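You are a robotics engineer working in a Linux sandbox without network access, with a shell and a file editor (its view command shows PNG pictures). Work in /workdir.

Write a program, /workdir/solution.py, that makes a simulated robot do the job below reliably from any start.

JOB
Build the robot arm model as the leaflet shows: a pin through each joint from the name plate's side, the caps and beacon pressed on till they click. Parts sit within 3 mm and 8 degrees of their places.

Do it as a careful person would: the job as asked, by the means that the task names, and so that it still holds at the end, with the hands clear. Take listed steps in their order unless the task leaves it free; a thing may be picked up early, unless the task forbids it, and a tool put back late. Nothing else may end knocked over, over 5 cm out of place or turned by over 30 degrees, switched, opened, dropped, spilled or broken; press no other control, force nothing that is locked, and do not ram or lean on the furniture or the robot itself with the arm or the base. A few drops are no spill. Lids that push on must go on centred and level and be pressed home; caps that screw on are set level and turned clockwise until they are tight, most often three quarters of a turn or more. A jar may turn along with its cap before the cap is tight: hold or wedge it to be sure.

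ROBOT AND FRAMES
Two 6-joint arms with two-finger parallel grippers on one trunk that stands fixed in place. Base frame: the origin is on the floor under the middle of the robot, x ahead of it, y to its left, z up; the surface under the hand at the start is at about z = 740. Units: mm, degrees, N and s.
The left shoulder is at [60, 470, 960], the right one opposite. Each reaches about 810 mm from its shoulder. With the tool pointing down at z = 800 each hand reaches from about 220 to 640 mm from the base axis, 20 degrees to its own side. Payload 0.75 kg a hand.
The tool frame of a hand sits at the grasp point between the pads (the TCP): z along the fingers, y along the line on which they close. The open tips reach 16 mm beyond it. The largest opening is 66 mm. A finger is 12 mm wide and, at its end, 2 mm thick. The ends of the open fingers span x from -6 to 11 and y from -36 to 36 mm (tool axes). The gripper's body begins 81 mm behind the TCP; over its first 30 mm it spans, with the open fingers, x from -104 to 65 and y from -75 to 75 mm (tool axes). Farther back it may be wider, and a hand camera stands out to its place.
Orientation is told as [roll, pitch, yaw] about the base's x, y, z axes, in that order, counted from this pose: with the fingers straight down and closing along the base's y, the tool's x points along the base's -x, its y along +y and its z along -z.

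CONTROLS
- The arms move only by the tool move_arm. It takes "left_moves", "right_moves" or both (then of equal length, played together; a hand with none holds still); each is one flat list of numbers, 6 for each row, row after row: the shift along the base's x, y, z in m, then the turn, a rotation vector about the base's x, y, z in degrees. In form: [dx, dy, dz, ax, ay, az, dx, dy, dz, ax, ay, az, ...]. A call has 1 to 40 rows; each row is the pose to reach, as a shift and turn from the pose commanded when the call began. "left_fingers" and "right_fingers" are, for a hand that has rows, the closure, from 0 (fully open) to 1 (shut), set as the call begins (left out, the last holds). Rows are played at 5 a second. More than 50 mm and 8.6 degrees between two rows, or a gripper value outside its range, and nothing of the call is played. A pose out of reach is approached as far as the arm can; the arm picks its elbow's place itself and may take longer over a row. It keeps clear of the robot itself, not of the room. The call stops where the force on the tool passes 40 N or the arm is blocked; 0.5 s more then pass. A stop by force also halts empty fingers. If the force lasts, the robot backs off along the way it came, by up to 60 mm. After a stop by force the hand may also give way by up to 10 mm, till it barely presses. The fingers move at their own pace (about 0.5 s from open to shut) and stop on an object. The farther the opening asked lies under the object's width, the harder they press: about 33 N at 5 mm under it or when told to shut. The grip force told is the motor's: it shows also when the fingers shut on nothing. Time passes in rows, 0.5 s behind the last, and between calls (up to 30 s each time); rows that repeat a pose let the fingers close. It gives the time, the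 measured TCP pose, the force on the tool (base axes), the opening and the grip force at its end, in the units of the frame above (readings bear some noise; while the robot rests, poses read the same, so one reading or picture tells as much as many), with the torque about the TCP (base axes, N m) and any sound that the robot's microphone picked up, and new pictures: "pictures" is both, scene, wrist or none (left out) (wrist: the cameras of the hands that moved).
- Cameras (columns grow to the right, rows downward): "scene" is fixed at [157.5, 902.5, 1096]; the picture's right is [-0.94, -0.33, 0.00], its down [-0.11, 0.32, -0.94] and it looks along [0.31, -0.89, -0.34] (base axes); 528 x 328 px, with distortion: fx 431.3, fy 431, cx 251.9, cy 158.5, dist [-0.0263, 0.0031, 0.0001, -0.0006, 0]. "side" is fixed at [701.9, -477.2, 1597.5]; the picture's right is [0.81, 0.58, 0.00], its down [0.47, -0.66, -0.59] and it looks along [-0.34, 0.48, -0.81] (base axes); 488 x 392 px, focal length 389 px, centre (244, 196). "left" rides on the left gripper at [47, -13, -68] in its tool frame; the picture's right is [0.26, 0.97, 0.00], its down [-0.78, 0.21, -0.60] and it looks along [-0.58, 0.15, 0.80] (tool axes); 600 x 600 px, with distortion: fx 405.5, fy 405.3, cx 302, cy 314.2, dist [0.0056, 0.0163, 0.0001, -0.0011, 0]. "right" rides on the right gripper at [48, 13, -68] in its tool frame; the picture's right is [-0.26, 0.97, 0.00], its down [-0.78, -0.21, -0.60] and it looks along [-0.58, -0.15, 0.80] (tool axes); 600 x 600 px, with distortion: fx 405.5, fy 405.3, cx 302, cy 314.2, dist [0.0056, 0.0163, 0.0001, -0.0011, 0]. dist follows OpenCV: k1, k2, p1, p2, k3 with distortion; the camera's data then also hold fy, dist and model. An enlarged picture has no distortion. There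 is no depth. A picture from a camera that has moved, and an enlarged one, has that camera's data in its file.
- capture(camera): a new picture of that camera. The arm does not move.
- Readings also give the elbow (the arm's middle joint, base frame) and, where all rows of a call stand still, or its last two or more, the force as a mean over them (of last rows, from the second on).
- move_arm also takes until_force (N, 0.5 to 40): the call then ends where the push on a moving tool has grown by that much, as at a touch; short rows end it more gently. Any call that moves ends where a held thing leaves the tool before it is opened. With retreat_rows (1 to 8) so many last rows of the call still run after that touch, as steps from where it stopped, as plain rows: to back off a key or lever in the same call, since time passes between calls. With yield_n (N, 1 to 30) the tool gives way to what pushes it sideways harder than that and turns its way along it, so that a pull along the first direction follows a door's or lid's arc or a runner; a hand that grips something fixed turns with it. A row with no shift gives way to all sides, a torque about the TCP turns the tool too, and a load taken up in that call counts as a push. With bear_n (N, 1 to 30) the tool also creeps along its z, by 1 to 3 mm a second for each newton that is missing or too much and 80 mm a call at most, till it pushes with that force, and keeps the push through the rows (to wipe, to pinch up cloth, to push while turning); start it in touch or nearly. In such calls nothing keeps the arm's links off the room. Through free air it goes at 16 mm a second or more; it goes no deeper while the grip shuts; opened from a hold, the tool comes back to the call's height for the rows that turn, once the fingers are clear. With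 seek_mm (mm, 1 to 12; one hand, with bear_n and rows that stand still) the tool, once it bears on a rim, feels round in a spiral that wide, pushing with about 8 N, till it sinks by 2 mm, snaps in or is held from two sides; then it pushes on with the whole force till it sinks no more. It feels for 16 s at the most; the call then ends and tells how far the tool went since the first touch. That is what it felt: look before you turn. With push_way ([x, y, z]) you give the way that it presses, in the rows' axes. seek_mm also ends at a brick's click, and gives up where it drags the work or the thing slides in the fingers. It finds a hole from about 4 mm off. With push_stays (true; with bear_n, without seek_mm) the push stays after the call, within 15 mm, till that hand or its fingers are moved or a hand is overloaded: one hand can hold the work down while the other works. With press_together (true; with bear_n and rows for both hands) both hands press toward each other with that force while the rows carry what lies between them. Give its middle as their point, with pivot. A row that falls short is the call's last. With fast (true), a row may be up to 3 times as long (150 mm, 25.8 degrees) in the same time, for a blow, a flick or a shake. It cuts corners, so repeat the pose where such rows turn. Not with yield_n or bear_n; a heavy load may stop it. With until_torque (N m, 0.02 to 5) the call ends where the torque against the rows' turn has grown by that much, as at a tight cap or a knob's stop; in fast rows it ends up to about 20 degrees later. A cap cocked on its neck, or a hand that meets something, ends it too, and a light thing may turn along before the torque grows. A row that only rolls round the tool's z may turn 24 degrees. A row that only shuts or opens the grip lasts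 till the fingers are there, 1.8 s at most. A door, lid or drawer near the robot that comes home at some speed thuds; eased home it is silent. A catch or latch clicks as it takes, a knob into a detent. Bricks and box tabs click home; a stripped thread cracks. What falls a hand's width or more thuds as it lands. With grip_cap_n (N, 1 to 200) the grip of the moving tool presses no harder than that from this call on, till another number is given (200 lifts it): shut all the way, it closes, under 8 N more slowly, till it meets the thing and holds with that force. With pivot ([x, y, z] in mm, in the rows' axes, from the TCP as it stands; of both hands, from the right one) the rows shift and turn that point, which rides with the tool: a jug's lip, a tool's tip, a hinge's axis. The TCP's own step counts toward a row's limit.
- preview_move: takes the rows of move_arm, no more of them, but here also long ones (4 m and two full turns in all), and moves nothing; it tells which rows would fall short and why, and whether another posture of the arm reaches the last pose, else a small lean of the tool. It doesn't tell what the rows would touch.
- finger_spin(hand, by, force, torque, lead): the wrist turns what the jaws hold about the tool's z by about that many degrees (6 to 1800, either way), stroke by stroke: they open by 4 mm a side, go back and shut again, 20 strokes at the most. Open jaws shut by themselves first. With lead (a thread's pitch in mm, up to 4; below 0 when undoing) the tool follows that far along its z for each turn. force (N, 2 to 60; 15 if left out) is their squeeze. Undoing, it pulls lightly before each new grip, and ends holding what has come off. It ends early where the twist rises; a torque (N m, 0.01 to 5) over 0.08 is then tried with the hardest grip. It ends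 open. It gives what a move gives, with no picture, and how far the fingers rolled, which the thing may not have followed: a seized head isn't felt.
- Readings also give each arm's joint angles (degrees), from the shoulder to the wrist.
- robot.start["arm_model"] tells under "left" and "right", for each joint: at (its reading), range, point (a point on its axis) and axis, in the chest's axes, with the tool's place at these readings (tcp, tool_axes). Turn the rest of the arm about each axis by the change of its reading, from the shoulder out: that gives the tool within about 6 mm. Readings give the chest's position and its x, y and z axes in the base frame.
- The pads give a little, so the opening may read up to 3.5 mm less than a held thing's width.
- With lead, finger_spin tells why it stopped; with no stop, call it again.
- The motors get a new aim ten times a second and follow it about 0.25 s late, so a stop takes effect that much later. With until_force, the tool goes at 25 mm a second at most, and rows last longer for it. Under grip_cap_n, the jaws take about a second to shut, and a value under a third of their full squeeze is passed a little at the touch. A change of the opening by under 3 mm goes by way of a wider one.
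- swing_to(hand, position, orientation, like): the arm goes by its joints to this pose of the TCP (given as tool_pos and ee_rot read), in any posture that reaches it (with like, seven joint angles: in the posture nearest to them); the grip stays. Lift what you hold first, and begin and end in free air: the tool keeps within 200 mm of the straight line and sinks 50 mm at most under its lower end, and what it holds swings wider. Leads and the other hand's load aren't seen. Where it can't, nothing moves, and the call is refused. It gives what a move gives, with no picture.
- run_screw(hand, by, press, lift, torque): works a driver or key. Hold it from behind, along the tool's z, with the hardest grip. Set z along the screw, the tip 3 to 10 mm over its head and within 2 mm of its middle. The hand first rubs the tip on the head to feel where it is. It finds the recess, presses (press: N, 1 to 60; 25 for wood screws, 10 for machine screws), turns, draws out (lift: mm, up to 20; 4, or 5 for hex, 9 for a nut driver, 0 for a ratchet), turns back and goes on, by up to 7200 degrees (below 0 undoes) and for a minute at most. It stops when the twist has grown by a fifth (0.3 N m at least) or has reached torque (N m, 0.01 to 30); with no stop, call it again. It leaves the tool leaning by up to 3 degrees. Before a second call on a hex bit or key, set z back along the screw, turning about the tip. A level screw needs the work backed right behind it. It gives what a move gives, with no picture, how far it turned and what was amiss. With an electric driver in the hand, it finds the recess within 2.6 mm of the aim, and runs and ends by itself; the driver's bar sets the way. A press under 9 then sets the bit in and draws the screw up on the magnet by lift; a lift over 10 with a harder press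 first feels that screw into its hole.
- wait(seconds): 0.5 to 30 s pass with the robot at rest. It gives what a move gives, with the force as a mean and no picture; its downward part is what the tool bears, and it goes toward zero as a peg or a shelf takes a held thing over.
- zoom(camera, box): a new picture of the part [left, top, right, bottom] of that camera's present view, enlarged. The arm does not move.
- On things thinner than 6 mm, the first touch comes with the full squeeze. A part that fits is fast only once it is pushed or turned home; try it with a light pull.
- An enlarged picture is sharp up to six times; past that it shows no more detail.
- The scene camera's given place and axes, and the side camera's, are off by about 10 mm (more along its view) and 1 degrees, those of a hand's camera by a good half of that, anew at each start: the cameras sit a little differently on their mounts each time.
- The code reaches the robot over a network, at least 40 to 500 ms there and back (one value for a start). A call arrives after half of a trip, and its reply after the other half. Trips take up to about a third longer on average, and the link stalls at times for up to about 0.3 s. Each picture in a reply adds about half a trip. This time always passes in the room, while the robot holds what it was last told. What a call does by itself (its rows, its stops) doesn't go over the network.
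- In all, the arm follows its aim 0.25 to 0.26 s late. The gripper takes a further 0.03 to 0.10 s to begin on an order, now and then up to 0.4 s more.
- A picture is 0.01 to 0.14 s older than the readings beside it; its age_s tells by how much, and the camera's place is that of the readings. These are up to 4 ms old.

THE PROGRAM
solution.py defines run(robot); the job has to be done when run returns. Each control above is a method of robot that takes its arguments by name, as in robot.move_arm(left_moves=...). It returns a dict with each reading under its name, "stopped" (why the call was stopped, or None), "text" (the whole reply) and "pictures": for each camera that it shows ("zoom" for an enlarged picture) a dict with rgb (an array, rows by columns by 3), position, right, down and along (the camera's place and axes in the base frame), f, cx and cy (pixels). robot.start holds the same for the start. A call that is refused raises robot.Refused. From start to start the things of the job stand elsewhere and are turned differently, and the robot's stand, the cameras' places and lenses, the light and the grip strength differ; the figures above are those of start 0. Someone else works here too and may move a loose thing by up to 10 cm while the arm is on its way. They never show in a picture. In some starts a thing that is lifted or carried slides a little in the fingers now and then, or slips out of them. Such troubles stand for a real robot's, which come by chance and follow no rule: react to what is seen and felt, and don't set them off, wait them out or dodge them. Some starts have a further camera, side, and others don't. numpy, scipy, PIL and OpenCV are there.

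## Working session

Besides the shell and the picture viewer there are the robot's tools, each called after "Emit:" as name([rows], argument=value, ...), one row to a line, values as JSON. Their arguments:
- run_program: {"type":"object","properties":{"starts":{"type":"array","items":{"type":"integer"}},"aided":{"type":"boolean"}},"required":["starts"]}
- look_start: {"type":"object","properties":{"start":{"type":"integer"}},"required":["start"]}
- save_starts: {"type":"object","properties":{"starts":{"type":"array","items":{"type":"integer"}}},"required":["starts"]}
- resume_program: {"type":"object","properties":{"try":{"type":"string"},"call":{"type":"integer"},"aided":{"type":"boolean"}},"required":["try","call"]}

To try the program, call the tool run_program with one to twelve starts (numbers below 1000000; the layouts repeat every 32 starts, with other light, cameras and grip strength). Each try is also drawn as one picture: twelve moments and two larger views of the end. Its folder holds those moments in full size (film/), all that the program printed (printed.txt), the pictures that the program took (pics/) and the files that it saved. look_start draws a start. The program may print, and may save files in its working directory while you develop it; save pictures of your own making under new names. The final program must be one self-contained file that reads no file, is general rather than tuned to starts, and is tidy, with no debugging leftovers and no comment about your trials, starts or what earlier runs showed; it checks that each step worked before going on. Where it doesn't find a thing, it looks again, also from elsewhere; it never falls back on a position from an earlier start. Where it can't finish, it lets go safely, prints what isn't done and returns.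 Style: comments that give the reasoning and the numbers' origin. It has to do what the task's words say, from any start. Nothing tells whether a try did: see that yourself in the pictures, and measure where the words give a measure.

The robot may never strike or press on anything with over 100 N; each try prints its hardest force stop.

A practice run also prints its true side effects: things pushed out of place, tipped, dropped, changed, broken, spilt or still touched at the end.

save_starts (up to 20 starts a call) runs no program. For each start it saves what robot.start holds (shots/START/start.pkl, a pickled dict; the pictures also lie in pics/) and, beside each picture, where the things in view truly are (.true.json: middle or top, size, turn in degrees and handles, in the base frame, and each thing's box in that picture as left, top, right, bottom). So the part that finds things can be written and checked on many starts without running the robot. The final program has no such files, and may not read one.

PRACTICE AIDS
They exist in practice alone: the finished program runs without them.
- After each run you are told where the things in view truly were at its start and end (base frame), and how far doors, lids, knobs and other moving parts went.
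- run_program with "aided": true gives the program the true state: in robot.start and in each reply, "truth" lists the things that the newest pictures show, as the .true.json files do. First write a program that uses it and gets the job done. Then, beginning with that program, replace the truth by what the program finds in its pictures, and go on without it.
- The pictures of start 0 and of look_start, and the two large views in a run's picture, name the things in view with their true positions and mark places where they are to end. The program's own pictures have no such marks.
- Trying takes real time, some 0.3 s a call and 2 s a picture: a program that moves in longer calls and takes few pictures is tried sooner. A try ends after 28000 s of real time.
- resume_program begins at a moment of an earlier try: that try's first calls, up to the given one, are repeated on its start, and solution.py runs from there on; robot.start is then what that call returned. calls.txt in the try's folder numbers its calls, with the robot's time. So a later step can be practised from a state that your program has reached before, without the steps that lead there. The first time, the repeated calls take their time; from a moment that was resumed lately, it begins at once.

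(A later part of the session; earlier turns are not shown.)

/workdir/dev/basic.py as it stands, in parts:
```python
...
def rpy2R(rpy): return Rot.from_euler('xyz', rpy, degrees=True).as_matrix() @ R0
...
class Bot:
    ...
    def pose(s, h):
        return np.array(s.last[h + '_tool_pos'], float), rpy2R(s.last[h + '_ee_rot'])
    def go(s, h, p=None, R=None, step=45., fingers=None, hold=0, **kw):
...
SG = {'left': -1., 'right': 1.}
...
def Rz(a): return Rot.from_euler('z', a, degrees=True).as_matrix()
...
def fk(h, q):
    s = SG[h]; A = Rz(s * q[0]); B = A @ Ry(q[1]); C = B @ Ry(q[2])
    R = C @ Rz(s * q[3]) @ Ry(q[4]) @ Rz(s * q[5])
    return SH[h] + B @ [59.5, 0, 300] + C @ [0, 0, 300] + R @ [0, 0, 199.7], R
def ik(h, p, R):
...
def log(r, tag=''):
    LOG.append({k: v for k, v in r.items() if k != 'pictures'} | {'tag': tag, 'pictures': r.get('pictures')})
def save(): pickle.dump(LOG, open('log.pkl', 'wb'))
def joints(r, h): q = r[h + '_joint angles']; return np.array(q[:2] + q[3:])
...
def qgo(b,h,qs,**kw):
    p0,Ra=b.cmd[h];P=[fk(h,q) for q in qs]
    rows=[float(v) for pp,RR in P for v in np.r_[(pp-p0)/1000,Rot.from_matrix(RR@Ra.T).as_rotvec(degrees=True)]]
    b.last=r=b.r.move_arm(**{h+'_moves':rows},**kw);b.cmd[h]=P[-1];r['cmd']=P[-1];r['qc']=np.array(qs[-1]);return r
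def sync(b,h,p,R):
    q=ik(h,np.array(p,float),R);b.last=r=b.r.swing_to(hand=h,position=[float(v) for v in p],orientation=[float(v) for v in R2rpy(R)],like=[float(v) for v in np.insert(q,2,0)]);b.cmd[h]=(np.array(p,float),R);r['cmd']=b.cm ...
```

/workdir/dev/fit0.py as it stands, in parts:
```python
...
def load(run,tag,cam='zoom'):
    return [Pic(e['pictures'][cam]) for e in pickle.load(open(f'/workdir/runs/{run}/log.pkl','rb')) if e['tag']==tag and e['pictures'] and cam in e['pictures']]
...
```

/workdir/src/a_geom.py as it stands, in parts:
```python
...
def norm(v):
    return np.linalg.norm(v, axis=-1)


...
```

```bash
cd /workdir && cp dev/basic.py solution.py && cat >> solution.py <<'E'
OFF={'left':np.array([1.01,0.33,-0.06,-3.06,-0.17,2.]),'right':np.array([1.4,0.99,-1.02,-4.86,1.41,1.37])}
def rd(h,p,R): return fk(h,ik(h,np.array(p,float),R)-OFF[h])
def run(robot):
    b = Bot(robot);rng=np.random.default_rng(1);t0=time.time()
    log(robot.start,'start');h='left'
    r=sync(b,h,[420,100,920],rpy2R([0,0,0]));q=ik(h,*b.cmd[h])
    for name,d in (('roll',[0,0,0,0,0,2.5]),('sh',[0,-.5,0,0,0,0])):
      for j in (0,2,3,4):
        e=np.eye(6)[j];q=q+e*1.5+[0,.5,0,0,0,0];log(qgo(b,h,[q-[0,3,0,0,0,0],q,q,q,q]),f'{name}{j}')
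        for k in range(10): q=q+.06*e;log(qgo(b,h,[q+d,q]),f'{name}{j}')
    sync(b,h,[390,250,980],rpy2R([0,0,0]))
    h='right';R=rpy2R([0,0,0])
    sync(b,h,*rd(h,[385,-130,800],R))
    def show(t):
        r=b.last;p,_=fk(h,ik(h,*b.pose(h))+OFF[h]);print(t,p.round(1),r[h+'_contact_force'],r['stopped'])
    b.go(h,fingers=1,hold=4);show('start')
    for z in (775,765,755,745,735,725):
        b.go(h,*rd(h,[385,-130,z],R),step=4,hold=2);show(z)
    b.go(h,*rd(h,[385,-130,810],R),step=15,hold=2);show('up')
    b.go(h,*rd(h,[385,-130,765],R),step=5,hold=2);show('low')
    for x in range(405,470,10):
        b.go(h,*rd(h,[x,-130,765],R),step=4,hold=2);show(x)
    b.go(h,*rd(h,[385,-130,765],R),step=15);b.go(h,*rd(h,[385,-130,850],R),step=15)
    save();print(time.time()-t0,b.last['t'])
E
```

```text
(no output)
```

Emit:
run_program(starts=[0], aided=true)

```text
start 0: the program ran to its end; ended at 144 s after 109 calls; force stops 1, the hardest at 51 N; side effects: none; picture: runs/010_start0/film.png
truly, at the start (base frame, mm): model base middle [472.0, -49.0, 760.0], turned -89.0 degrees; pale green base ring middle [361.0, 131.0, 745.0], turned -95.0 degrees; green shoulder middle [666.0, 269.0, 769.0], turned -6.0 degrees; model motor middle [617.0, -207.0, 754.0], turned 30.0 degrees; cream upper arm middle [406.0, 433.0, 747.0], turned 121.0 degrees; green forearm middle [254.0, 65.0, 761.0], turned 72.0 degrees; steel counterweight middle [341.0, -299.0, 747.0], turned 76.0 degrees; cream gripper head middle [636.0, 95.0, 753.0], turned -38.0 degrees; orange finger middle [485.0, 138.0, 774.0], turned -90.0 degrees; orange finger middle [538.0, 138.0, 774.0], turned -90.0 degrees; black joint pin middle [450.0, -213.0, 757.0], turned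 -90.0 degrees; black joint pin middle [450.0, -261.0, 757.0], turned -90.0 degrees; black joint pin middle [450.0, -309.0, 757.0], turned -90.0 degrees; yellow cube middle [618.0, -49.0, 751.0], turned 34.0 degrees; green name plate middle [475.0, -363.0, 761.0], turned 0.0 degrees; blue pin cap middle [507.0, -213.0, 757.0], turned -90.0 degrees
truly, at the end (base frame, mm): model base middle [472.0, -49.0, 760.0], turned -89.0 degrees; pale green base ring middle [361.0, 131.0, 745.0], turned -95.0 degrees; green shoulder middle [666.0, 269.0, 769.0], turned -6.0 degrees; model motor middle [617.0, -207.0, 754.0], turned 30.0 degrees; cream upper arm middle [406.0, 433.0, 747.0], turned 121.0 degrees; green forearm middle [254.0, 65.0, 761.0], turned 72.0 degrees; steel counterweight middle [341.0, -299.0, 747.0], turned 76.0 degrees; cream gripper head middle [636.0, 95.0, 753.0], turned -38.0 degrees; orange finger middle [485.0, 138.0, 774.0], turned -90.0 degrees; orange finger middle [538.0, 138.0, 774.0], turned -90.0 degrees; black joint pin middle [450.0, -213.0, 757.0], turned -90.0 degrees; black joint pin middle [450.0, -261.0, 757.0], turned -90.0 degrees; black joint pin middle [450.0, -309.0, 757.0], turned -90.0 degrees; yellow cube middle [618.0, -49.0, 751.0], turned 34.0 degrees; green name plate middle [475.0, -363.0, 761.0], turned 0.0 degrees; blue pin cap middle [507.0, -213.0, 757.0], turned -90.0 degrees
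start [ 383.6 -131.2  796.7] [0.9, 1.0, 1.5] None
775 [ 383.4 -130.8  772.7] [1.1, 0.8, 2.2] None
765 [ 383.4 -131.6  762.6] [0.7, 0.7, 2.2] None
755 [ 382.9 -131.9  754.8] [-2.7, -3.2, 13.1] None
745 [ 382.9 -131.8  754.4] [-11.0, -9.8, 27.2] None
735 [ 383.6 -131.2  755. ] [-1.0, -1.4, 2.5] stopped in row 4 (right hand): the force on the tool passed its limit at 51 N (the readings are from after the stop); the commanded pose is now the measured one
725 [ 384.  -130.2  754.6] [-3.5, -2.8, 13.9] None
up [ 380.7 -134.3  815.2] [-0.8, 0.1, -3.6] None
low [ 384.9 -128.8  792. ] [0.7, 0.0, 1.5] None
405 [ 401.4 -129.2  788.4] [-5.4, -4.0, 1.0] None
415 [ 412.9 -129.4  787.5] [-5.1, -5.3, 0.8] None
425 [ 421.9 -129.1  786.8] [-5.5, -5.1, 1.7] None
435 [ 431.8 -129.5  786.6] [-5.4, -4.3, 0.7] None
445 [ 441.9 -130.6  787.4] [-5.4, -5.1, 0.6] None
455 [ 453.3 -130.6  787.9] [-6.5, -5.0, 1.1] None
465 [ 462.4 -131.3  787. ] [-6.8, -4.4, 1.2] None
97.99673199653625 144.4
```

```bash
cd /workdir/dev && cat > g3.py <<'E'
from basic import *
np.set_printoptions(precision=2,suppress=True,linewidth=200)
L=pickle.load(open('../runs/010_start0/log.pkl','rb'));h='left'
for tag in [a+b for a in ('roll','sh') for b in '0234']:
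    S=[e for e in L if e['tag']==tag];print(tag)
    Q=np.array([ik(h,np.array(e[h+'_tool_pos']),rpy2R(e[h+'_ee_rot']))-e['qc'] for e in S]);print(Q.T)
    print(np.array([Rz(e['qc'][0])@(np.array(e[h+'_tool_pos'])-e['cmd'][0]) for e in S]).T.round(1))
E
python g3.py
```

```text
roll0
[[-0.08 -0.06 -0.04 -0.02 -0.07  0.01 -0.06 -0.1  -0.16 -0.14 -0.1 ]
 [ 0.71  0.79  0.75  0.79  0.77  0.83  0.82  0.84  0.87  0.81  0.83]
 [ 0.1   0.06  0.27  0.73  0.76  0.64  0.64  0.59  0.52  0.62  0.11]
 [ 0.16 -0.04  0.17 -0.03 -0.04 -0.03  0.04 -0.04  0.1   0.1   0.18]
 [ 0.1   0.14 -0.25 -0.39 -0.4  -0.06 -0.12  0.12  0.16 -0.02  0.25]
 [-0.02  0.4   0.34  0.55  0.37  0.4   0.28  0.21  0.08  0.17  0.25]]
[[ -1.4  -1.4  -1.   -2.6  -2.7  -3.4  -3.2  -3.8  -3.7  -3.4  -2.1]
 [  0.1   0.7  -0.2   0.3   0.8   0.1   0.4   1.    1.1   0.9   0.3]
 [ -6.9  -7.4  -8.1 -10.8 -10.8 -10.7 -10.6 -10.5 -10.4 -10.4  -8. ]]
roll2
[[ 0.06  0.07  0.06  0.07  0.08  0.09  0.07  0.08  0.09  0.06  0.06]
 [ 0.3   0.33  0.36  0.4   0.49  0.56  0.5   0.55  0.59  0.59  0.61]
 [ 0.53  0.48  0.37  0.3   0.36  0.21  0.27  0.13  0.05  0.    0.17]
 [-0.02  0.06  0.06 -0.01  0.    0.01 -0.02 -0.01 -0.05  0.06  0.12]
 [-0.29 -0.26 -0.1  -0.05  0.02  0.04 -0.03  0.01  0.2   0.18 -0.13]
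 [ 0.22  0.22  0.2   0.32  0.33  0.44  0.02  0.22  0.54  0.09 -0.13]]
[[-1.8 -1.7 -1.8 -1.6 -2.3 -1.7 -1.7 -1.2 -1.6 -1.3 -1. ]
 [-0.4 -0.8 -0.8 -0.6 -0.7 -0.9 -0.6 -0.7 -0.6 -0.8 -0.9]
 [-5.4 -5.4 -5.1 -5.  -6.1 -6.  -5.8 -5.5 -5.4 -5.2 -6.2]]
roll3
[[ 0.03  0.08  0.04 -0.03 -0.    0.01  0.04  0.05  0.09  0.04  0.06]
 [ 0.34  0.63  0.61  0.65  0.69  0.75  0.68  0.71  0.75  0.71  0.74]
 [ 0.35  0.17  0.27  0.25  0.52  0.49  0.59  0.62  0.57  0.64  0.62]
 [ 0.02 -0.15  0.04  0.14  0.03  0.1   0.01  0.14 -0.11  0.14 -0.09]
 [ 0.07  0.09 -0.27 -0.15 -0.4  -0.28 -0.4  -0.24 -0.16 -0.39 -0.34]
 [-0.07  0.4  -0.09  0.01  0.34  0.11  0.55  0.22  0.49 -0.11  0.44]]
[[-2.3 -1.9 -1.1 -1.4 -1.9 -2.3 -2.2 -3.  -3.1 -2.6 -2.6]
 [-0.3 -0.2 -0.5 -0.2 -0.1 -0.4 -0.3 -0.9 -0.4 -0.8 -0.2]
 [-4.7 -6.4 -6.8 -7.  -8.7 -9.  -9.  -9.3 -9.4 -9.4 -9.6]]
roll4
[[ 0.03  0.06  0.02 -0.01 -0.   -0.05  0.   -0.    0.01  0.02  0.07]
 [ 0.23  0.25  0.26  0.52  0.53  0.51  0.57  0.53  0.56  0.57  0.56]
 [ 0.61  0.62  0.65  0.59  0.56  0.62  0.6   0.66  0.64  0.65  0.64]
 [ 0.11  0.14  0.13  0.05  0.04 -0.    0.11  0.01  0.16  0.12  0.03]
 [-0.33 -0.15 -0.24 -0.14 -0.27 -0.36 -0.12 -0.26 -0.33 -0.34 -0.31]
 [-0.07  0.14  0.1  -0.04  0.48  0.14  0.35  0.17  0.25  0.46  0.33]]
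[[-2.1 -2.8 -2.6 -3.  -2.4 -2.4 -3.2 -2.9 -2.6 -2.6 -2.7]
 [-0.6 -1.  -0.6 -0.1 -0.1  0.5 -0.4 -0.  -0.6 -0.6 -0.7]
 [-5.  -5.2 -5.4 -7.3 -7.3 -7.5 -7.8 -7.8 -7.9 -8.  -8. ]]
sh0
[[-0.05 -0.03  0.02 -0.07 -0.02 -0.07 -0.12 -0.12 -0.12 -0.11 -0.14]
 [ 0.2   0.15  0.36  0.37  0.32  0.39  0.38  0.36  0.36  0.4   0.43]
 [ 0.57  0.68  0.7   0.62  0.68  0.53  0.56  0.62  0.59  0.54  0.51]
 [ 0.22  0.09 -0.05  0.15  0.09  0.08  0.08  0.05  0.06  0.05 -0.01]
 [-0.17 -0.37 -0.17 -0.03 -0.26 -0.03 -0.06 -0.22 -0.2  -0.19 -0.12]
 [ 0.07  0.17  0.18  0.01  0.14  0.05  0.06 -0.17 -0.11 -0.14 -0.1 ]]
[[-2.4 -2.2 -3.3 -3.4 -2.8 -2.9 -3.  -2.7 -2.6 -2.5 -2.6]
 [-0.4 -0.  -0.   0.  -0.2  0.3  0.8  0.9  0.8  0.7  1.2]
 [-4.4 -4.6 -6.4 -6.  -6.  -5.8 -5.9 -6.  -5.9 -6.  -6.1]]
sh2
[[-0.13 -0.15 -0.11 -0.11 -0.13 -0.09 -0.1  -0.01 -0.01 -0.03  0.  ]
 [ 0.    0.06  0.15  0.18  0.17  0.19  0.25  0.22  0.26  0.25  0.25]
 [ 0.53  0.6   0.49  0.61  0.65  0.71  0.63  0.68  0.55  0.55  0.51]
 [ 0.02  0.02 -0.04 -0.04  0.03 -0.03  0.13  0.13  0.13  0.05 -0.01]
 [-0.3  -0.35 -0.17 -0.52 -0.55 -0.61 -0.51 -0.31 -0.14 -0.26 -0.21]
 [-0.14 -0.16 -0.13 -0.13 -0.17 -0.12 -0.09 -0.11 -0.12 -0.12 -0.09]]
[[-1.6 -1.9 -2.1 -1.5 -1.6 -1.7 -1.8 -2.7 -2.6 -2.2 -2.2]
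 [ 1.1  1.2  1.   1.1  1.   0.8  0.5 -0.3 -0.4  0.1  0. ]
 [-2.6 -3.4 -3.5 -4.6 -4.7 -5.1 -5.2 -5.  -4.7 -4.7 -4.5]]
sh3
[[ 0.   -0.01 -0.02  0.01  0.01 -0.01  0.01 -0.02  0.01  0.05  0.08]
 [ 0.08  0.17  0.22  0.22  0.23  0.26  0.21  0.22  0.24  0.26  0.25]
 [ 0.6   0.58  0.51  0.57  0.6   0.65  0.89  0.88  0.93  0.92  0.96]
 [-0.01 -0.07 -0.13 -0.18 -0.05 -0.11 -0.16 -0.16 -0.21  0.04  0.  ]
 [-0.11  0.11 -0.01 -0.08 -0.46 -0.41 -0.45 -0.52 -0.59 -0.34 -0.51]
 [-0.05 -0.09 -0.09 -0.06 -0.18 -0.22 -0.21 -0.25 -0.23 -0.17 -0.05]]
[[-2.8 -3.6 -2.9 -3.  -1.8 -2.3 -3.3 -3.  -3.1 -4.  -3.5]
 [-0.   0.3  0.6  0.5  0.1  0.5  0.5  0.7  0.7 -0.6 -0.6]
 [-3.4 -3.9 -4.1 -4.4 -4.8 -5.4 -6.  -6.1 -6.5 -6.4 -6.6]]
sh4
[[ 0.05  0.07  0.06  0.04  0.04  0.03 -0.01  0.    0.    0.    0.  ]
 [-0.14  0.17  0.16  0.15  0.2   0.26  0.27  0.26  0.25  0.23  0.22]
 [ 1.23  1.31  1.33  1.34  1.15  1.11  1.2   1.26  1.33  1.43  1.41]
 [-0.04  0.    0.   -0.   -0.   -0.01  0.03 -0.01 -0.01  0.06  0.06]
 [-1.05 -0.53 -0.74 -0.66 -0.58 -0.79 -0.87 -0.93 -1.04 -0.83 -0.57]
 [-0.08 -0.07 -0.07 -0.1  -0.09 -0.09 -0.25 -0.14 -0.14 -0.19 -0.21]]
[[-2.4 -5.2 -4.6 -4.9 -4.2 -3.4 -3.6 -3.7 -3.7 -4.9 -5.6]
 [-0.3 -0.6 -0.5 -0.3 -0.3 -0.2  0.   0.   0.  -0.2 -0.2]
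 [-4.8 -7.3 -7.5 -7.4 -7.  -7.4 -8.  -8.2 -8.4 -8.5 -8.1]]
```

```bash
cd /workdir && cp dev/basic.py solution.py && cat >> solution.py <<'E'
OFF={'left':np.array([1.01,0.33,-0.06,-3.06,-0.17,2.]),'right':np.array([1.4,0.99,-1.02,-4.86,1.41,1.37])}
def rd(h,p,R): return fk(h,ik(h,np.array(p,float),R)-OFF[h])
def run(robot):
    b = Bot(robot);rng=np.random.default_rng(1);t0=time.time()
    h='right';R=rpy2R([0,0,0])
    sync(b,'left',[390,250,980],rpy2R([0,0,0]))
    sync(b,h,*rd(h,[385,-120,800],R))
    def show(t):
        r=b.last;p,_=fk(h,ik(h,*b.pose(h))+OFF[h]);print(t,p.round(1),r[h+'_contact_force'],r['stopped'],r['t'])
    b.go(h,fingers=1,hold=4);show('start')
    for z in (765,761,759,757,755,753,751):
        b.go(h,*rd(h,[385,-120,z],R),step=4,hold=2);show(z)
    b.go(h,*rd(h,[385,-120,810],R),step=15,hold=2);show('up')
    b.go(h,*rd(h,[385,-120,766],R),step=5,hold=2);show('low')
    for x in range(405,460,6):
        b.go(h,*rd(h,[x,-120,768],R),step=4,hold=2);show(x)
        if np.linalg.norm(b.last[h+'_contact_force'])>22: break
    b.go(h,*rd(h,[385,-120,775],R),step=15);b.go(h,*rd(h,[385,-120,820],R),step=15)
    b.go(h,*rd(h,[385,-120,766],R),step=5,hold=2);show('low')
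    b.go(h,hold=9,bear_n=4);show('bear4');print(b.last['text'][:300])
    b.go(h,hold=9,bear_n=15);show('bear15');print(b.last['text'][-400:])
    b.go(h,*rd(h,[385,-120,850],R),step=15);show('up')
    print(time.time()-t0,b.last['t'])
E
```

```text
(no output)
```

Emit:
run_program(starts=[0], aided=true)

```text
start 0: the program ran to its end; ended at 51 s after 28 calls; force stops 0; side effects: none; picture: runs/011_start0/film.png
truly, at the start (base frame, mm): model base middle [472.0, -49.0, 760.0], turned -89.0 degrees; pale green base ring middle [361.0, 131.0, 745.0], turned -95.0 degrees; green shoulder middle [666.0, 269.0, 769.0], turned -6.0 degrees; model motor middle [617.0, -207.0, 754.0], turned 30.0 degrees; cream upper arm middle [406.0, 433.0, 747.0], turned 121.0 degrees; green forearm middle [254.0, 65.0, 761.0], turned 72.0 degrees; steel counterweight middle [341.0, -299.0, 747.0], turned 76.0 degrees; cream gripper head middle [636.0, 95.0, 753.0], turned -38.0 degrees; orange finger middle [485.0, 138.0, 774.0], turned -90.0 degrees; orange finger middle [538.0, 138.0, 774.0], turned -90.0 degrees; black joint pin middle [450.0, -213.0, 757.0], turned -90.0 degrees; black joint pin middle [450.0, -261.0, 757.0], turned -90.0 degrees; black joint pin middle [450.0, -309.0, 757.0], turned -90.0 degrees; yellow cube middle [618.0, -49.0, 751.0], turned 34.0 degrees; green name plate middle [475.0, -363.0, 761.0], turned 0.0 degrees; blue pin cap middle [507.0, -213.0, 757.0], turned -90.0 degrees
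truly, at the end (base frame, mm): model base middle [491.0, -40.0, 760.0], turned -77.0 degrees; pale green base ring middle [361.0, 131.0, 745.0], turned -95.0 degrees; green shoulder middle [666.0, 269.0, 769.0], turned -6.0 degrees; model motor middle [617.0, -207.0, 754.0], turned 30.0 degrees; cream upper arm middle [406.0, 433.0, 747.0], turned 121.0 degrees; green forearm middle [254.0, 65.0, 761.0], turned 72.0 degrees; steel counterweight middle [341.0, -299.0, 747.0], turned 76.0 degrees; cream gripper head middle [636.0, 95.0, 753.0], turned -38.0 degrees; orange finger middle [485.0, 138.0, 774.0], turned -90.0 degrees; orange finger middle [538.0, 138.0, 774.0], turned -90.0 degrees; black joint pin middle [450.0, -213.0, 757.0], turned -90.0 degrees; black joint pin middle [450.0, -261.0, 757.0], turned -90.0 degrees; black joint pin middle [450.0, -309.0, 757.0], turned -90.0 degrees; yellow cube middle [618.0, -49.0, 751.0], turned 34.0 degrees; green name plate middle [475.0, -363.0, 761.0], turned 0.0 degrees; blue pin cap middle [507.0, -213.0, 757.0], turned -90.0 degrees
start [ 383.7 -120.8  796.6] [-0.5, -1.0, 1.2] None 5.0
765 [ 382.5 -121.5  760.2] [-1.1, -0.9, 1.8] None 7.9
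761 [ 383.  -120.9  757.4] [0.7, 0.8, 1.9] None 9.2
759 [ 382.8 -121.7  755.7] [-0.6, 0.7, 1.6] None 10.6
757 [ 382.9 -121.4  754.6] [-4.5, -4.7, 5.7] None 11.9
755 [ 382.9 -121.4  754.5] [-2.4, -3.3, 10.6] None 13.2
753 [ 383.  -121.3  754.5] [-4.2, -4.1, 12.6] None 14.6
751 [ 383.  -121.2  754.4] [-9.8, -9.5, 14.7] None 15.9
up [ 377.6 -127.8  787.5] [0.0, 0.3, -4.1] None 17.8
low [ 383.2 -122.7  763. ] [-1.3, -1.9, 1.0] None 20.8
405 [ 400.5 -122.4  761.6] [-5.6, -4.2, 0.9] None 23.1
411 [ 405.3 -121.4  761.5] [-4.7, -4.7, 1.4] None 24.6
417 [ 411.4 -122.2  761.1] [-5.2, -4.3, 1.7] None 26.1
423 [ 417.3 -121.9  761.3] [-7.0, -4.8, 3.3] None 27.7
429 [ 421.8 -121.1  761.8] [-4.9, -3.9, 2.6] None 29.2
435 [ 428.6 -121.1  763.1] [-7.2, -5.1, 4.1] None 30.7
441 [ 436.  -120.7  763.2] [-8.5, -6.5, 4.6] None 32.3
447 [ 441.5 -119.9  763.6] [-7.3, -4.5, 5.8] None 33.8
453 [ 445.9 -119.9  763.9] [-7.7, -5.3, 5.4] None 35.3
459 [ 452.2 -119.7  764.5] [-8.0, -5.3, 4.3] None 36.9
low [ 383.  -121.2  763.1] [1.0, 0.6, 2.7] None 43.5
bear4 [ 383.  -121.1  754.8] [1.3, 2.2, 6.0] None 46.2
t: 46.2
left_tool_pos: [388.9, 250.6, 970.0]
left_ee_rot: [0.8, 1.3, 0.0]
left_contact_force: [1.4, -0.4, -1.6]
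left_mean force: [0.99, -0.91, -0.34]
left_torque: [0.01, 0.03, -0.01]
left_width: 66.2
left_grip_force: 0.2
left_joint angles: [33.7, 10.0, 0.0, 94.6, 0.0, 77.0, 33.7]
left_elbow: [151.0,
bear15 [ 383.  -121.1  754.7] [-1.8, -3.8, 14.5] None 48.9
3.8, 14.5]
right_mean force: [-4.0, -5.51, 16.22]
right_torque: [-0.05, 0.04, 0.01]
right_width: 0.0
right_grip_force: 26.1
right_joint angles: [45.8, 40.8, 0.0, 88.4, 4.8, 49.9, 45.9]
right_elbow: [227.9, -295.7, 1148.9]
right joints allow a turn about the tool's z of: [130.0, -220.0]
chest position: [-0.2, -0.1, 960.1]
chest axes: [[1.0, 0.0, 0.0003], [0.0, 1.0, 0.0001], [-0.0003, -0.0001, 1.0]]
up [ 378.6 -126.1  816.5] [-1.0, -0.5, -2.9] None 50.9
47.597392082214355 50.9
```

```bash
cd /workdir && python - <<'E'
import pickle,json,glob,numpy as np
np.set_printoptions(precision=1,suppress=True,linewidth=200)
for s in range(32):
    d=pickle.load(open(f'shots/{s}/start.pkl','rb'));T={}
    for f in glob.glob(f'shots/{s}/pics/*.true.json'):
        for t in json.load(open(f))['things']: T[t['name'],tuple(t['centre'])]=t
    b=[t for t in T.values() if t['name']=='model base'];p=[t for t in T.values() if 'plate' in t['name']]
    print(s,len(T),b[0]['centre'][:2],b[0]['yaw'],p and (p[0]['centre'][:2],p[0]['yaw']),d['chest position'],np.array(d['left_tool_pos']).round(),np.array(d['right_tool_pos']).round(),np.array(d['pictures']['scene']['position']).round(),d['pictures']['scene']['rgb'].shape[:2],round(d['pictures']['left']['f']))
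E
```

```text
0 16 [472.0, -49.0] -89.0 ([475.0, -363.0], 0.0) [0.0, -0.1, 960.1] [390. 148. 953.] [ 312. -166. 1065.] [ 158.  902. 1096.] (328, 528) 406
1 16 [331.0, -27.0] 57.0 ([415.0, -360.0], 2.0) [-0.0, -0.1, 960.1] [ 343.   88. 1045.] [ 413. -246.  992.] [  59.  864. 1188.] (328, 528) 406
2 16 [408.0, -3.0] -5.0 ([482.0, -379.0], -34.0) [-0.0, 0.1, 959.9] [340.  97. 996.] [ 378. -284. 1006.] [  98.  765. 1139.] (328, 528) 406
3 16 [483.0, -8.0] -179.0 ([414.0, -332.0], 28.0) [-0.0, 0.0, 959.9] [ 347.   75. 1029.] [ 320. -151. 1064.] [  66.  721. 1210.] (328, 528) 406
4 16 [520.0, -59.0] -11.0 ([482.0, -384.0], -3.0) [-0.0, 0.0, 959.9] [ 349.   60. 1015.] [ 340. -244. 1048.] [ 132.  885. 1113.] (328, 528) 406
5 16 [473.0, -26.0] -93.0 ([517.0, -362.0], -12.0) [0.0, -0.0, 960.1] [ 278.   84. 1082.] [ 346. -236. 1082.] [  70.  722. 1208.] (328, 528) 406
6 16 [373.0, -72.0] 30.0 ([448.0, -437.0], 33.0) [0.1, 0.1, 960.1] [ 345.   80. 1025.] [ 382. -248.  982.] [ 150.  851. 1160.] (328, 528) 406
7 16 [505.0, -45.0] -92.0 ([567.0, -362.0], 7.0) [0.0, 0.0, 960.1] [ 338.  106. 1006.] [ 373. -190.  992.] [ 230.  791. 1113.] (328, 528) 406
8 16 [521.0, -8.0] 177.0 ([400.0, -370.0], 29.0) [-0.1, -0.0, 960.0] [ 330.  127. 1023.] [ 360. -212. 1052.] [ 299.  879. 1083.] (328, 528) 406
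9 16 [550.0, -22.0] 126.0 ([475.0, -363.0], 0.0) [-0.1, -0.1, 960.0] [ 341.   96. 1038.] [ 313. -167. 1076.] [ 164.  785. 1214.] (328, 528) 406
10 16 [419.0, -38.0] 158.0 ([499.0, -353.0], -27.0) [0.2, 0.2, 960.1] [ 274.   97. 1074.] [ 378. -177.  981.] [  89.  828. 1110.] (328, 528) 406
11 16 [564.0, -16.0] 141.0 ([427.0, -329.0], 16.0) [-0.1, 0.1, 959.9] [ 268.  111. 1077.] [ 379. -176. 1003.] [   8.  802. 1172.] (328, 528) 406
12 16 [492.0, -112.0] -144.0 ([471.0, -442.0], 0.0) [-0.1, -0.0, 959.9] [ 352.   38. 1032.] [ 412. -424.  986.] [ 126.  893. 1209.] (328, 528) 406
13 16 [422.0, -54.0] 163.0 ([424.0, -457.0], -10.0) [0.1, -0.1, 960.1] [345.  78. 975.] [ 373. -190. 1024.] [ 179.  883. 1059.] (328, 528) 406
14 16 [477.0, -50.0] -76.0 ([482.0, -377.0], -3.0) [-0.0, -0.1, 960.0] [ 340.  101. 1019.] [ 380. -175. 1003.] [ 105.  729. 1282.] (328, 528) 406
15 16 [391.0, -22.0] 126.0 ([466.0, -364.0], -2.0) [0.2, 0.1, 959.8] [336. 113. 991.] [ 376. -183. 1013.] [ -47.  795. 1200.] (328, 528) 406
16 16 [491.0, -31.0] -77.0 ([468.0, -384.0], 11.0) [-0.1, 0.0, 959.9] [328. 134. 991.] [ 330. -128. 1006.] [ 180.  892. 1064.] (328, 528) 406
17 16 [579.0, -10.0] -142.0 ([459.0, -377.0], 5.0) [-0.1, 0.1, 960.0] [ 328.  133. 1020.] [ 324. -141. 1013.] [ -62. 1118. 1130.] (328, 528) 406
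18 16 [500.0, -30.0] -87.0 ([528.0, -351.0], -2.0) [0.1, 0.1, 960.0] [ 273.   98. 1068.] [ 376. -183.  984.] [  61.  719. 1232.] (328, 528) 406
19 16 [435.0, -41.0] -6.0 ([421.0, -350.0], -7.0) [-0.1, -0.1, 959.9] [ 334.  118. 1006.] [ 416. -235.  978.] [  46.  724. 1309.] (328, 528) 406
20 16 [346.0, -78.0] 175.0 ([452.0, -391.0], 28.0) [0.1, -0.1, 959.7] [ 282.   68. 1058.] [ 345. -238. 1080.] [  17.  777. 1229.] (328, 528) 406
21 16 [409.0, 9.0] 13.0 ([474.0, -368.0], 7.0) [-0.2, 0.1, 960.0] [ 273.  100. 1075.] [ 352. -227. 1068.] [ 268.  803. 1127.] (328, 528) 406
22 16 [443.0, -66.0] -174.0 ([436.0, -368.0], -27.0) [-0.0, -0.0, 959.8] [344.  85. 980.] [ 328. -135. 1054.] [ 204.  878. 1124.] (328, 528) 406
23 16 [359.0, -51.0] -40.0 ([414.0, -385.0], 3.0) [-0.1, -0.2, 959.9] [ 326.  138. 1025.] [ 329. -130. 1001.] [ 281.  971. 1127.] (328, 528) 406
24 16 [571.0, -5.0] -151.0 ([525.0, -314.0], 12.0) [-0.0, -0.2, 959.8] [ 337.  109. 1008.] [ 337. -110. 1037.] [ 164.  823. 1126.] (328, 528) 406
25 16 [412.0, -75.0] 9.0 ([323.0, -355.0], -29.0) [0.1, 0.0, 960.1] [343.  87. 984.] [ 323. -146. 1046.] [ 253.  926. 1207.] (328, 528) 406
26 16 [571.0, -119.0] -32.0 ([522.0, -422.0], 1.0) [0.1, -0.1, 960.0] [ 282.   67. 1069.] [ 356. -219. 1068.] [ 355.  746. 1223.] (328, 528) 406
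27 16 [495.0, -6.0] -163.0 ([528.0, -343.0], 16.0) [-0.0, 0.1, 959.9] [ 325.  139. 1000.] [ 329. -130. 1024.] [ 159.  960. 1257.] (328, 528) 406
28 16 [501.0, -109.0] -85.0 ([472.0, -421.0], 3.0) [-0.1, -0.1, 960.0] [ 289.   27. 1075.] [ 442. -344. 1000.] [ 311.  797. 1173.] (328, 528) 406
29 16 [482.0, -8.0] -88.0 ([480.0, -400.0], 5.0) [-0.0, 0.0, 960.0] [ 330.  128. 1018.] [ 355. -221.  991.] [ 638.  932. 1071.] (328, 528) 406
30 16 [502.0, -48.0] -87.0 ([507.0, -404.0], 15.0) [-0.0, 0.0, 960.0] [ 334.  119. 1049.] [ 369. -198. 1038.] [ 255.  828. 1187.] (328, 528) 406
31 16 [442.0, 20.0] 172.0 ([474.0, -388.0], 20.0) [-0.1, -0.1, 960.0] [ 334.  119. 1016.] [ 373. -189.  982.] [  22.  753. 1242.] (328, 528) 406
```

```bash
cd /workdir/dev && cat > g4.py <<'E'
from basic import *
np.set_printoptions(precision=2,suppress=True,linewidth=200)
for run in ('009_start0','008_start0','008_start2'):
  L=pickle.load(open(f'../runs/{run}/log.pkl','rb'))
  for h in ('left','right'):
    S=[e for e in L if e['tag']==h]
    k=[i for i,e in enumerate(S) if e['stopped'] or 'reach' in e['text']];S=S[:k[0]] if k else S
    if len(S)<10: continue
    Q=np.array([joints(e,h) for e in S]);C=np.array([e['qc'] if 'qc' in e else ik(h,*e['cmd']) for e in S]);D=np.sign(np.diff(C,axis=0));Q,C=Q[1:],C[1:]
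    f=np.sin(np.radians(Q[:,1]+Q[:,2]));u=np.sin(np.radians(Q[:,1]+11.2));t=np.array([(Rz(-SG[h]*q[0])@fk(h,q)[1])[0,2] for q in Q])
    print(run,h,len(S))
    for j,F in enumerate(([],[u,f,t],[f,t],[],[t],[])):
        o=''
        for d in (1,-1):
            m=D[:,j]==d;A=np.c_[tuple([np.ones(len(Q))]+[x-c for x,c in zip(F,[.7,.9,0][-len(F):])])][m];y=(Q-C)[m,j];c=np.linalg.lstsq(A,y,rcond=None)[0];o+=f'  d{d} {c} sd {(y-A@c).std():.2f}'
        print(' ',j,o)
E
python g4.py; grep -n "view\|jgo\|qgo" ../runs/008_start0/*.py 2>/dev/null | head
```

```text
009_start0 left 90
  0   d1 [-0.11] sd 0.13  d-1 [0.17] sd 0.16
  1   d1 [0.47 0.62 0.53 0.06] sd 0.24  d-1 [2.55 1.46 2.56 0.32] sd 0.23
  2   d1 [-0.19 -0.65 -0.15] sd 0.25  d-1 [ 0.7  -0.96  0.36] sd 0.44
  3   d1 [-0.1] sd 0.24  d-1 [0.2] sd 0.20
  4   d1 [-0.18  0.21] sd 0.22  d-1 [0.22 0.03] sd 0.31
  5   d1 [-0.24] sd 0.24  d-1 [0.21] sd 0.29
009_start0 right 42
  0   d1 [-0.16] sd 0.13  d-1 [0.28] sd 0.53
  1   d1 [0.35 0.77 0.12 0.13] sd 0.14  d-1 [2.53 1.62 1.53 0.27] sd 0.18
  2   d1 [-0.12 -0.39  0.13] sd 0.25  d-1 [ 0.77 -1.27 -0.6 ] sd 0.20
  3   d1 [0.01] sd 0.17  d-1 [0.46] sd 0.39
  4   d1 [-0.28  0.01] sd 0.23  d-1 [0.24 0.26] sd 0.20
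  5   d1 [-0.23] sd 0.26  d-1 [0.13] sd 0.19
008_start0 right 32
  0   d1 [-0.12] sd 0.31  d-1 [0.04] sd 0.28
  1   d1 [  1.78   0.61 -17.43  -8.49] sd 1.48  d-1 [ 1.66  4.43 -3.48  0.59] sd 0.72
  2   d1 [ 0.49 -7.48 -3.57] sd 1.06  d-1 [-0.9   9.71  7.93] sd 2.59
  3   d1 [-0.24] sd 0.83  d-1 [0.43] sd 1.31
  4   d1 [ 0.82 -4.38] sd 2.23  d-1 [0.49 2.3 ] sd 1.28
  5   d1 [-0.28] sd 1.01  d-1 [0.] sd nan
008_start2 right 32
  0   d1 [-0.2] sd 0.23  d-1 [0.16] sd 0.31
  1   d1 [ -1.69  22.72 -14.48   5.46] sd 0.91  d-1 [ 1.75 -0.78 10.83  1.58] sd 0.58
  2   d1 [ -0.11 -10.77  -3.14] sd 1.10  d-1 [  0.42 -15.93  -4.65] sd 2.47
  3   d1 [-0.26] sd 1.22  d-1 [0.32] sd 0.78
  4   d1 [1.14 4.91] sd 1.63  d-1 [0.87 2.64] sd 1.19
  5   d1 [-0.26] sd 1.04  d-1 [0.] sd nan
51:def jgo(b, h, p, R, **kw):
63:def view(b, h, target, dist, az, el, tag='', minz=840):
64:    """camera looks at target from azimuth az (direction of view), el degrees below level"""
79:    if ik(h, best[1] + up, best[2]) is not None: jgo(b, h, best[1] + up, best[2])
80:    r = jgo(b, h, best[1], best[2], pictures='wrist'); log(r, tag)
89:        jgo(b,o,[300,-420*SG[o],1050],rpy2R([0,0,0]))
100:            r=jgo(b,h,p,R,pictures='wrist');r['cmd']=b.cmd[h];log(r,h)
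102:        jgo(b,h,[420,-30*SG[h],900],rpy2R([0,0,0]))
numpy/_core/_methods.py:222: RuntimeWarning: Degrees of freedom <= 0 for slice
  ret = _var(a, axis=axis, dtype=dtype, out=out, ddof=ddof,
numpy/_core/_methods.py:180: RuntimeWarning: invalid value encountered in divide
  arrmean = um.true_divide(arrmean, div, out=arrmean,
numpy/_core/_methods.py:214: RuntimeWarning: invalid value encountered in scalar divide
  ret = ret.dtype.type(ret / rcount)
```

```bash
cd /workdir && cp dev/basic.py solution.py && cat >> solution.py <<'E'
def run(robot):
    import os
    b = Bot(robot);t0=time.time();log(robot.start,'start')
    for x,y,yaw in ((330,330,0),(480,360,0),(470,200,-15)):
        for h in ('left','right'): sync(b,h,[x,-SG[h]*y,1080],rpy2R([0,12,-SG[h]*yaw]))
        log(robot.move_arm(left_moves=[0]*6,right_moves=[0]*6,pictures='wrist'),'survey')
    save();print(t0%1000,time.time()-t0,b.last['t'],os.cpu_count(),time.process_time())
E
```

```text
(no output)
```

Emit:
run_program(starts=[1,2,3,5], aided=true)

```text
start 1: the program crashed; ended at 11 s after 6 calls; force stops 0; side effects: none; picture: runs/012_start1/film.png
truly, at the start (base frame, mm): model base middle [331.0, -27.0, 760.0], turned 57.0 degrees; pale green base ring middle [267.0, 161.0, 745.0], turned 71.0 degrees; green shoulder middle [493.0, -9.0, 769.0], turned 179.0 degrees; model motor middle [539.0, -343.0, 754.0], turned 82.0 degrees; cream upper arm middle [421.0, 286.0, 753.0], turned -109.0 degrees; green forearm middle [614.0, 206.0, 761.0], turned -86.0 degrees; steel counterweight middle [621.0, 57.0, 747.0], turned 124.0 degrees; cream gripper head middle [426.0, 438.0, 753.0], turned 127.0 degrees; orange finger middle [465.0, 144.0, 774.0], turned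 -91.0 degrees; orange finger middle [518.0, 143.0, 774.0], turned -91.0 degrees; black joint pin middle [384.0, -211.0, 757.0], turned -88.0 degrees; black joint pin middle [386.0, -259.0, 757.0], turned -88.0 degrees; black joint pin middle [388.0, -307.0, 757.0], turned -88.0 degrees; yellow cube middle [544.0, -118.0, 751.0], turned 131.0 degrees; green name plate middle [415.0, -360.0, 761.0], turned 2.0 degrees; blue pin cap middle [441.0, -208.0, 757.0], turned -88.0 degrees
truly, at the end (base frame, mm): model base middle [331.0, -27.0, 760.0], turned 57.0 degrees; pale green base ring middle [267.0, 161.0, 745.0], turned 71.0 degrees; green shoulder middle [493.0, -9.0, 769.0], turned 179.0 degrees; model motor middle [539.0, -343.0, 754.0], turned 82.0 degrees; cream upper arm middle [421.0, 286.0, 753.0], turned -109.0 degrees; green forearm middle [614.0, 206.0, 761.0], turned -86.0 degrees; steel counterweight middle [621.0, 57.0, 747.0], turned 124.0 degrees; cream gripper head middle [426.0, 438.0, 753.0], turned 127.0 degrees; orange finger middle [465.0, 144.0, 774.0], turned -91.0 degrees; orange finger middle [518.0, 143.0, 774.0], turned -91.0 degrees; black joint pin middle [384.0, -211.0, 757.0], turned -88.0 degrees; black joint pin middle [386.0, -259.0, 757.0], turned -88.0 degrees; black joint pin middle [388.0, -307.0, 757.0], turned -88.0 degrees; yellow cube middle [544.0, -118.0, 751.0], turned 131.0 degrees; green name plate middle [415.0, -360.0, 761.0], turned 2.0 degrees; blue pin cap middle [441.0, -208.0, 757.0], turned -88.0 degrees
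Traceback (most recent call last):
  File "solution.py", line 98, in run
    for h in ('left','right'): sync(b,h,[x,-SG[h]*y,1080],rpy2R([0,12,-SG[h]*yaw]))
                               ~~~~^^^^^^^^^^^^^^^^^^^^^^^^^^^^^^^^^^^^^^^^^^^^^^^^
  File "solution.py", line 93, in sync
    q=ik(h,np.array(p,float),R);b.last=r=b.r.swing_to(hand=h,position=[float(v) for v in p],orientation=[float(v) for v in R2rpy(R)],like=[float(v) for v in np.insert(q,2,0)]);b.cmd[h]=(np.array(p,float),R);r['cmd']=b.cmd[h];r['qc']=q;return r
                                                                                                                                                             ~~~~~~~~~^^^^^^^
IndexError: index 2 is out of bounds for axis 0 with size 1

start 2: the program crashed; ended at 10 s after 6 calls; force stops 0; side effects: none; picture: runs/012_start2/film.png
truly, at the start (base frame, mm): model base middle [408.0, -3.0, 760.0], turned -5.0 degrees; pale green base ring middle [724.0, 297.0, 745.0], turned -91.0 degrees; green shoulder middle [635.0, 218.0, 769.0], turned -60.0 degrees; model motor middle [540.0, 107.0, 754.0], turned 116.0 degrees; cream upper arm middle [603.0, 26.0, 747.0], turned -145.0 degrees; green forearm middle [436.0, 274.0, 767.0], turned 167.0 degrees; steel counterweight middle [555.0, -82.0, 747.0], turned 132.0 degrees; cream gripper head middle [374.0, 218.0, 755.0], turned 22.0 degrees; orange finger middle [473.0, 189.0, 774.0], turned -72.0 degrees; orange finger middle [523.0, 206.0, 774.0], turned -72.0 degrees; black joint pin middle [547.0, -241.0, 757.0], turned -124.0 degrees; black joint pin middle [519.0, -281.0, 757.0], turned -124.0 degrees; black joint pin middle [492.0, -321.0, 757.0], turned -124.0 degrees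; yellow cube middle [330.0, -306.0, 751.0], turned 51.0 degrees; green name plate middle [482.0, -379.0, 761.0], turned -34.0 degrees; blue pin cap middle [593.0, -273.0, 757.0], turned -124.0 degrees
truly, at the end (base frame, mm): model base middle [408.0, -3.0, 760.0], turned -5.0 degrees; pale green base ring middle [724.0, 297.0, 745.0], turned -91.0 degrees; green shoulder middle [635.0, 218.0, 769.0], turned -60.0 degrees; model motor middle [540.0, 107.0, 754.0], turned 116.0 degrees; cream upper arm middle [603.0, 26.0, 747.0], turned -145.0 degrees; green forearm middle [436.0, 274.0, 767.0], turned 167.0 degrees; steel counterweight middle [555.0, -82.0, 747.0], turned 132.0 degrees; cream gripper head middle [374.0, 218.0, 755.0], turned 22.0 degrees; orange finger middle [473.0, 189.0, 774.0], turned -72.0 degrees; orange finger middle [523.0, 206.0, 774.0], turned -72.0 degrees; black joint pin middle [547.0, -241.0, 757.0], turned -124.0 degrees; black joint pin middle [519.0, -281.0, 757.0], turned -124.0 degrees; black joint pin middle [492.0, -321.0, 757.0], turned -124.0 degrees; yellow cube middle [330.0, -306.0, 751.0], turned 51.0 degrees; green name plate middle [482.0, -379.0, 761.0], turned -34.0 degrees; blue pin cap middle [593.0, -273.0, 757.0], turned -124.0 degrees
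Traceback (most recent call last):
  File "solution.py", line 98, in run
    for h in ('left','right'): sync(b,h,[x,-SG[h]*y,1080],rpy2R([0,12,-SG[h]*yaw]))
                               ~~~~^^^^^^^^^^^^^^^^^^^^^^^^^^^^^^^^^^^^^^^^^^^^^^^^
  File "solution.py", line 93, in sync
    q=ik(h,np.array(p,float),R);b.last=r=b.r.swing_to(hand=h,position=[float(v) for v in p],orientation=[float(v) for v in R2rpy(R)],like=[float(v) for v in np.insert(q,2,0)]);b.cmd[h]=(np.array(p,float),R);r['cmd']=b.cmd[h];r['qc']=q;return r
                                                                                                                                                             ~~~~~~~~~^^^^^^^
IndexError: index 2 is out of bounds for axis 0 with size 1

start 3: the program crashed; ended at 8 s after 6 calls; force stops 0; side effects: none; picture: runs/012_start3/film.png
truly, at the start (base frame, mm): model base middle [483.0, -8.0, 760.0], turned -179.0 degrees; pale green base ring middle [342.0, 154.0, 745.0], turned -86.0 degrees; green shoulder middle [550.0, -187.0, 769.0], turned -3.0 degrees; model motor middle [451.0, 100.0, 754.0], turned -126.0 degrees; cream upper arm middle [617.0, 70.0, 747.0], turned -101.0 degrees; green forearm middle [739.0, 285.0, 761.0], turned 156.0 degrees; steel counterweight middle [633.0, -100.0, 747.0], turned 2.0 degrees; cream gripper head middle [342.0, 266.0, 753.0], turned 172.0 degrees; orange finger middle [502.0, 161.0, 774.0], turned -88.0 degrees; orange finger middle [555.0, 162.0, 774.0], turned -88.0 degrees; black joint pin middle [322.0, -211.0, 757.0], turned -62.0 degrees; black joint pin middle [345.0, -253.0, 757.0], turned -62.0 degrees; black joint pin middle [367.0, -296.0, 757.0], turned -62.0 degrees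; yellow cube middle [526.0, -388.0, 751.0], turned 99.0 degrees; green name plate middle [414.0, -332.0, 761.0], turned 28.0 degrees; blue pin cap middle [372.0, -184.0, 757.0], turned -62.0 degrees
truly, at the end (base frame, mm): model base middle [483.0, -8.0, 760.0], turned -179.0 degrees; pale green base ring middle [342.0, 154.0, 745.0], turned -86.0 degrees; green shoulder middle [550.0, -187.0, 769.0], turned -3.0 degrees; model motor middle [451.0, 100.0, 754.0], turned -126.0 degrees; cream upper arm middle [617.0, 70.0, 747.0], turned -101.0 degrees; green forearm middle [739.0, 285.0, 761.0], turned 156.0 degrees; steel counterweight middle [633.0, -100.0, 747.0], turned 2.0 degrees; cream gripper head middle [342.0, 266.0, 753.0], turned 172.0 degrees; orange finger middle [502.0, 161.0, 774.0], turned -88.0 degrees; orange finger middle [555.0, 162.0, 774.0], turned -88.0 degrees; black joint pin middle [322.0, -211.0, 757.0], turned -62.0 degrees; black joint pin middle [345.0, -253.0, 757.0], turned -62.0 degrees; black joint pin middle [367.0, -296.0, 757.0], turned -62.0 degrees; yellow cube middle [526.0, -388.0, 751.0], turned 99.0 degrees; green name plate middle [414.0, -332.0, 761.0], turned 28.0 degrees; blue pin cap middle [372.0, -184.0, 757.0], turned -62.0 degrees
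Traceback (most recent call last):
  File "solution.py", line 98, in run
    for h in ('left','right'): sync(b,h,[x,-SG[h]*y,1080],rpy2R([0,12,-SG[h]*yaw]))
                               ~~~~^^^^^^^^^^^^^^^^^^^^^^^^^^^^^^^^^^^^^^^^^^^^^^^^
  File "solution.py", line 93, in sync
    q=ik(h,np.array(p,float),R);b.last=r=b.r.swing_to(hand=h,position=[float(v) for v in p],orientation=[float(v) for v in R2rpy(R)],like=[float(v) for v in np.insert(q,2,0)]);b.cmd[h]=(np.array(p,float),R);r['cmd']=b.cmd[h];r['qc']=q;return r
                                                                                                                                                             ~~~~~~~~~^^^^^^^
IndexError: index 2 is out of bounds for axis 0 with size 1

start 5: the program crashed; ended at 10 s after 6 calls; force stops 0; side effects: none; picture: runs/012_start5/film.png
truly, at the start (base frame, mm): model base middle [473.0, -26.0, 760.0], turned -93.0 degrees; pale green base ring middle [630.0, 279.0, 745.0], turned 20.0 degrees; green shoulder middle [351.0, 57.0, 769.0], turned 46.0 degrees; model motor middle [317.0, -337.0, 754.0], turned 0.0 degrees; cream upper arm middle [604.0, 21.0, 747.0], turned 164.0 degrees; green forearm middle [382.0, 292.0, 761.0], turned -77.0 degrees; steel counterweight middle [559.0, -133.0, 747.0], turned -76.0 degrees; cream gripper head middle [613.0, 296.0, 753.0], turned 121.0 degrees; orange finger middle [482.0, 155.0, 774.0], turned -93.0 degrees; orange finger middle [535.0, 153.0, 774.0], turned -93.0 degrees; black joint pin middle [523.0, -210.0, 757.0], turned -102.0 degrees; black joint pin middle [513.0, -257.0, 757.0], turned -102.0 degrees; black joint pin middle [504.0, -304.0, 757.0], turned -102.0 degrees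; yellow cube middle [658.0, -178.0, 751.0], turned 114.0 degrees; green name plate middle [517.0, -362.0, 761.0], turned -12.0 degrees; blue pin cap middle [579.0, -221.0, 757.0], turned -102.0 degrees
truly, at the end (base frame, mm): model base middle [473.0, -26.0, 760.0], turned -93.0 degrees; pale green base ring middle [630.0, 279.0, 745.0], turned 20.0 degrees; green shoulder middle [351.0, 57.0, 769.0], turned 46.0 degrees; model motor middle [317.0, -337.0, 754.0], turned 0.0 degrees; cream upper arm middle [604.0, 21.0, 747.0], turned 164.0 degrees; green forearm middle [382.0, 292.0, 761.0], turned -77.0 degrees; steel counterweight middle [559.0, -133.0, 747.0], turned -76.0 degrees; cream gripper head middle [613.0, 296.0, 753.0], turned 121.0 degrees; orange finger middle [482.0, 155.0, 774.0], turned -93.0 degrees; orange finger middle [535.0, 153.0, 774.0], turned -93.0 degrees; black joint pin middle [523.0, -210.0, 757.0], turned -102.0 degrees; black joint pin middle [513.0, -257.0, 757.0], turned -102.0 degrees; black joint pin middle [504.0, -304.0, 757.0], turned -102.0 degrees; yellow cube middle [658.0, -178.0, 751.0], turned 114.0 degrees; green name plate middle [517.0, -362.0, 761.0], turned -12.0 degrees; blue pin cap middle [579.0, -221.0, 757.0], turned -102.0 degrees
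Traceback (most recent call last):
  File "solution.py", line 98, in run
    for h in ('left','right'): sync(b,h,[x,-SG[h]*y,1080],rpy2R([0,12,-SG[h]*yaw]))
                               ~~~~^^^^^^^^^^^^^^^^^^^^^^^^^^^^^^^^^^^^^^^^^^^^^^^^
  File "solution.py", line 93, in sync
    q=ik(h,np.array(p,float),R);b.last=r=b.r.swing_to(hand=h,position=[float(v) for v in p],orientation=[float(v) for v in R2rpy(R)],like=[float(v) for v in np.insert(q,2,0)]);b.cmd[h]=(np.array(p,float),R);r['cmd']=b.cmd[h];r['qc']=q;return r
                                                                                                                                                             ~~~~~~~~~^^^^^^^
IndexError: index 2 is out of bounds for axis 0 with size 1
```

```bash
cd /workdir && ls -l --time-style=full-iso runs/012_start*/film.png runs/012_start*/printed.txt runs/012_start*/pics/000_left.png | awk '{print $7,$9}'; cat runs/012_start1/calls.txt; ls runs/012_start1 runs/012_start1/film
```

```text
00:00:00.000000000 runs/012_start1/film.png
00:00:00.000000000 runs/012_start1/pics/000_left.png
13:59:16.573181314 runs/012_start1/printed.txt
00:00:00.000000000 runs/012_start2/film.png
00:00:00.000000000 runs/012_start2/pics/000_left.png
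13:59:15.717181278 runs/012_start2/printed.txt
00:00:00.000000000 runs/012_start3/film.png
00:00:00.000000000 runs/012_start3/pics/000_left.png
13:59:15.621181274 runs/012_start3/printed.txt
00:00:00.000000000 runs/012_start5/film.png
00:00:00.000000000 runs/012_start5/pics/000_left.png
13:59:16.501181311 runs/012_start5/printed.txt
1 1.7 s swing_to
2 3.2 s swing_to
3 4.4 s move_arm
4 6.7 s swing_to
5 8.7 s swing_to
6 9.9 s move_arm
runs/012_start1:
calls.txt
film
film.png
pics
printed.txt
solution.py

runs/012_start1/film:
00_0s.png
01_0s.png
02_0s.png
03_7s.png
04_7s.png
05_7s.png
06_7s.png
07_7s.png
08_7s.png
09_11s.png
10_11s.png
11_11s.png
```

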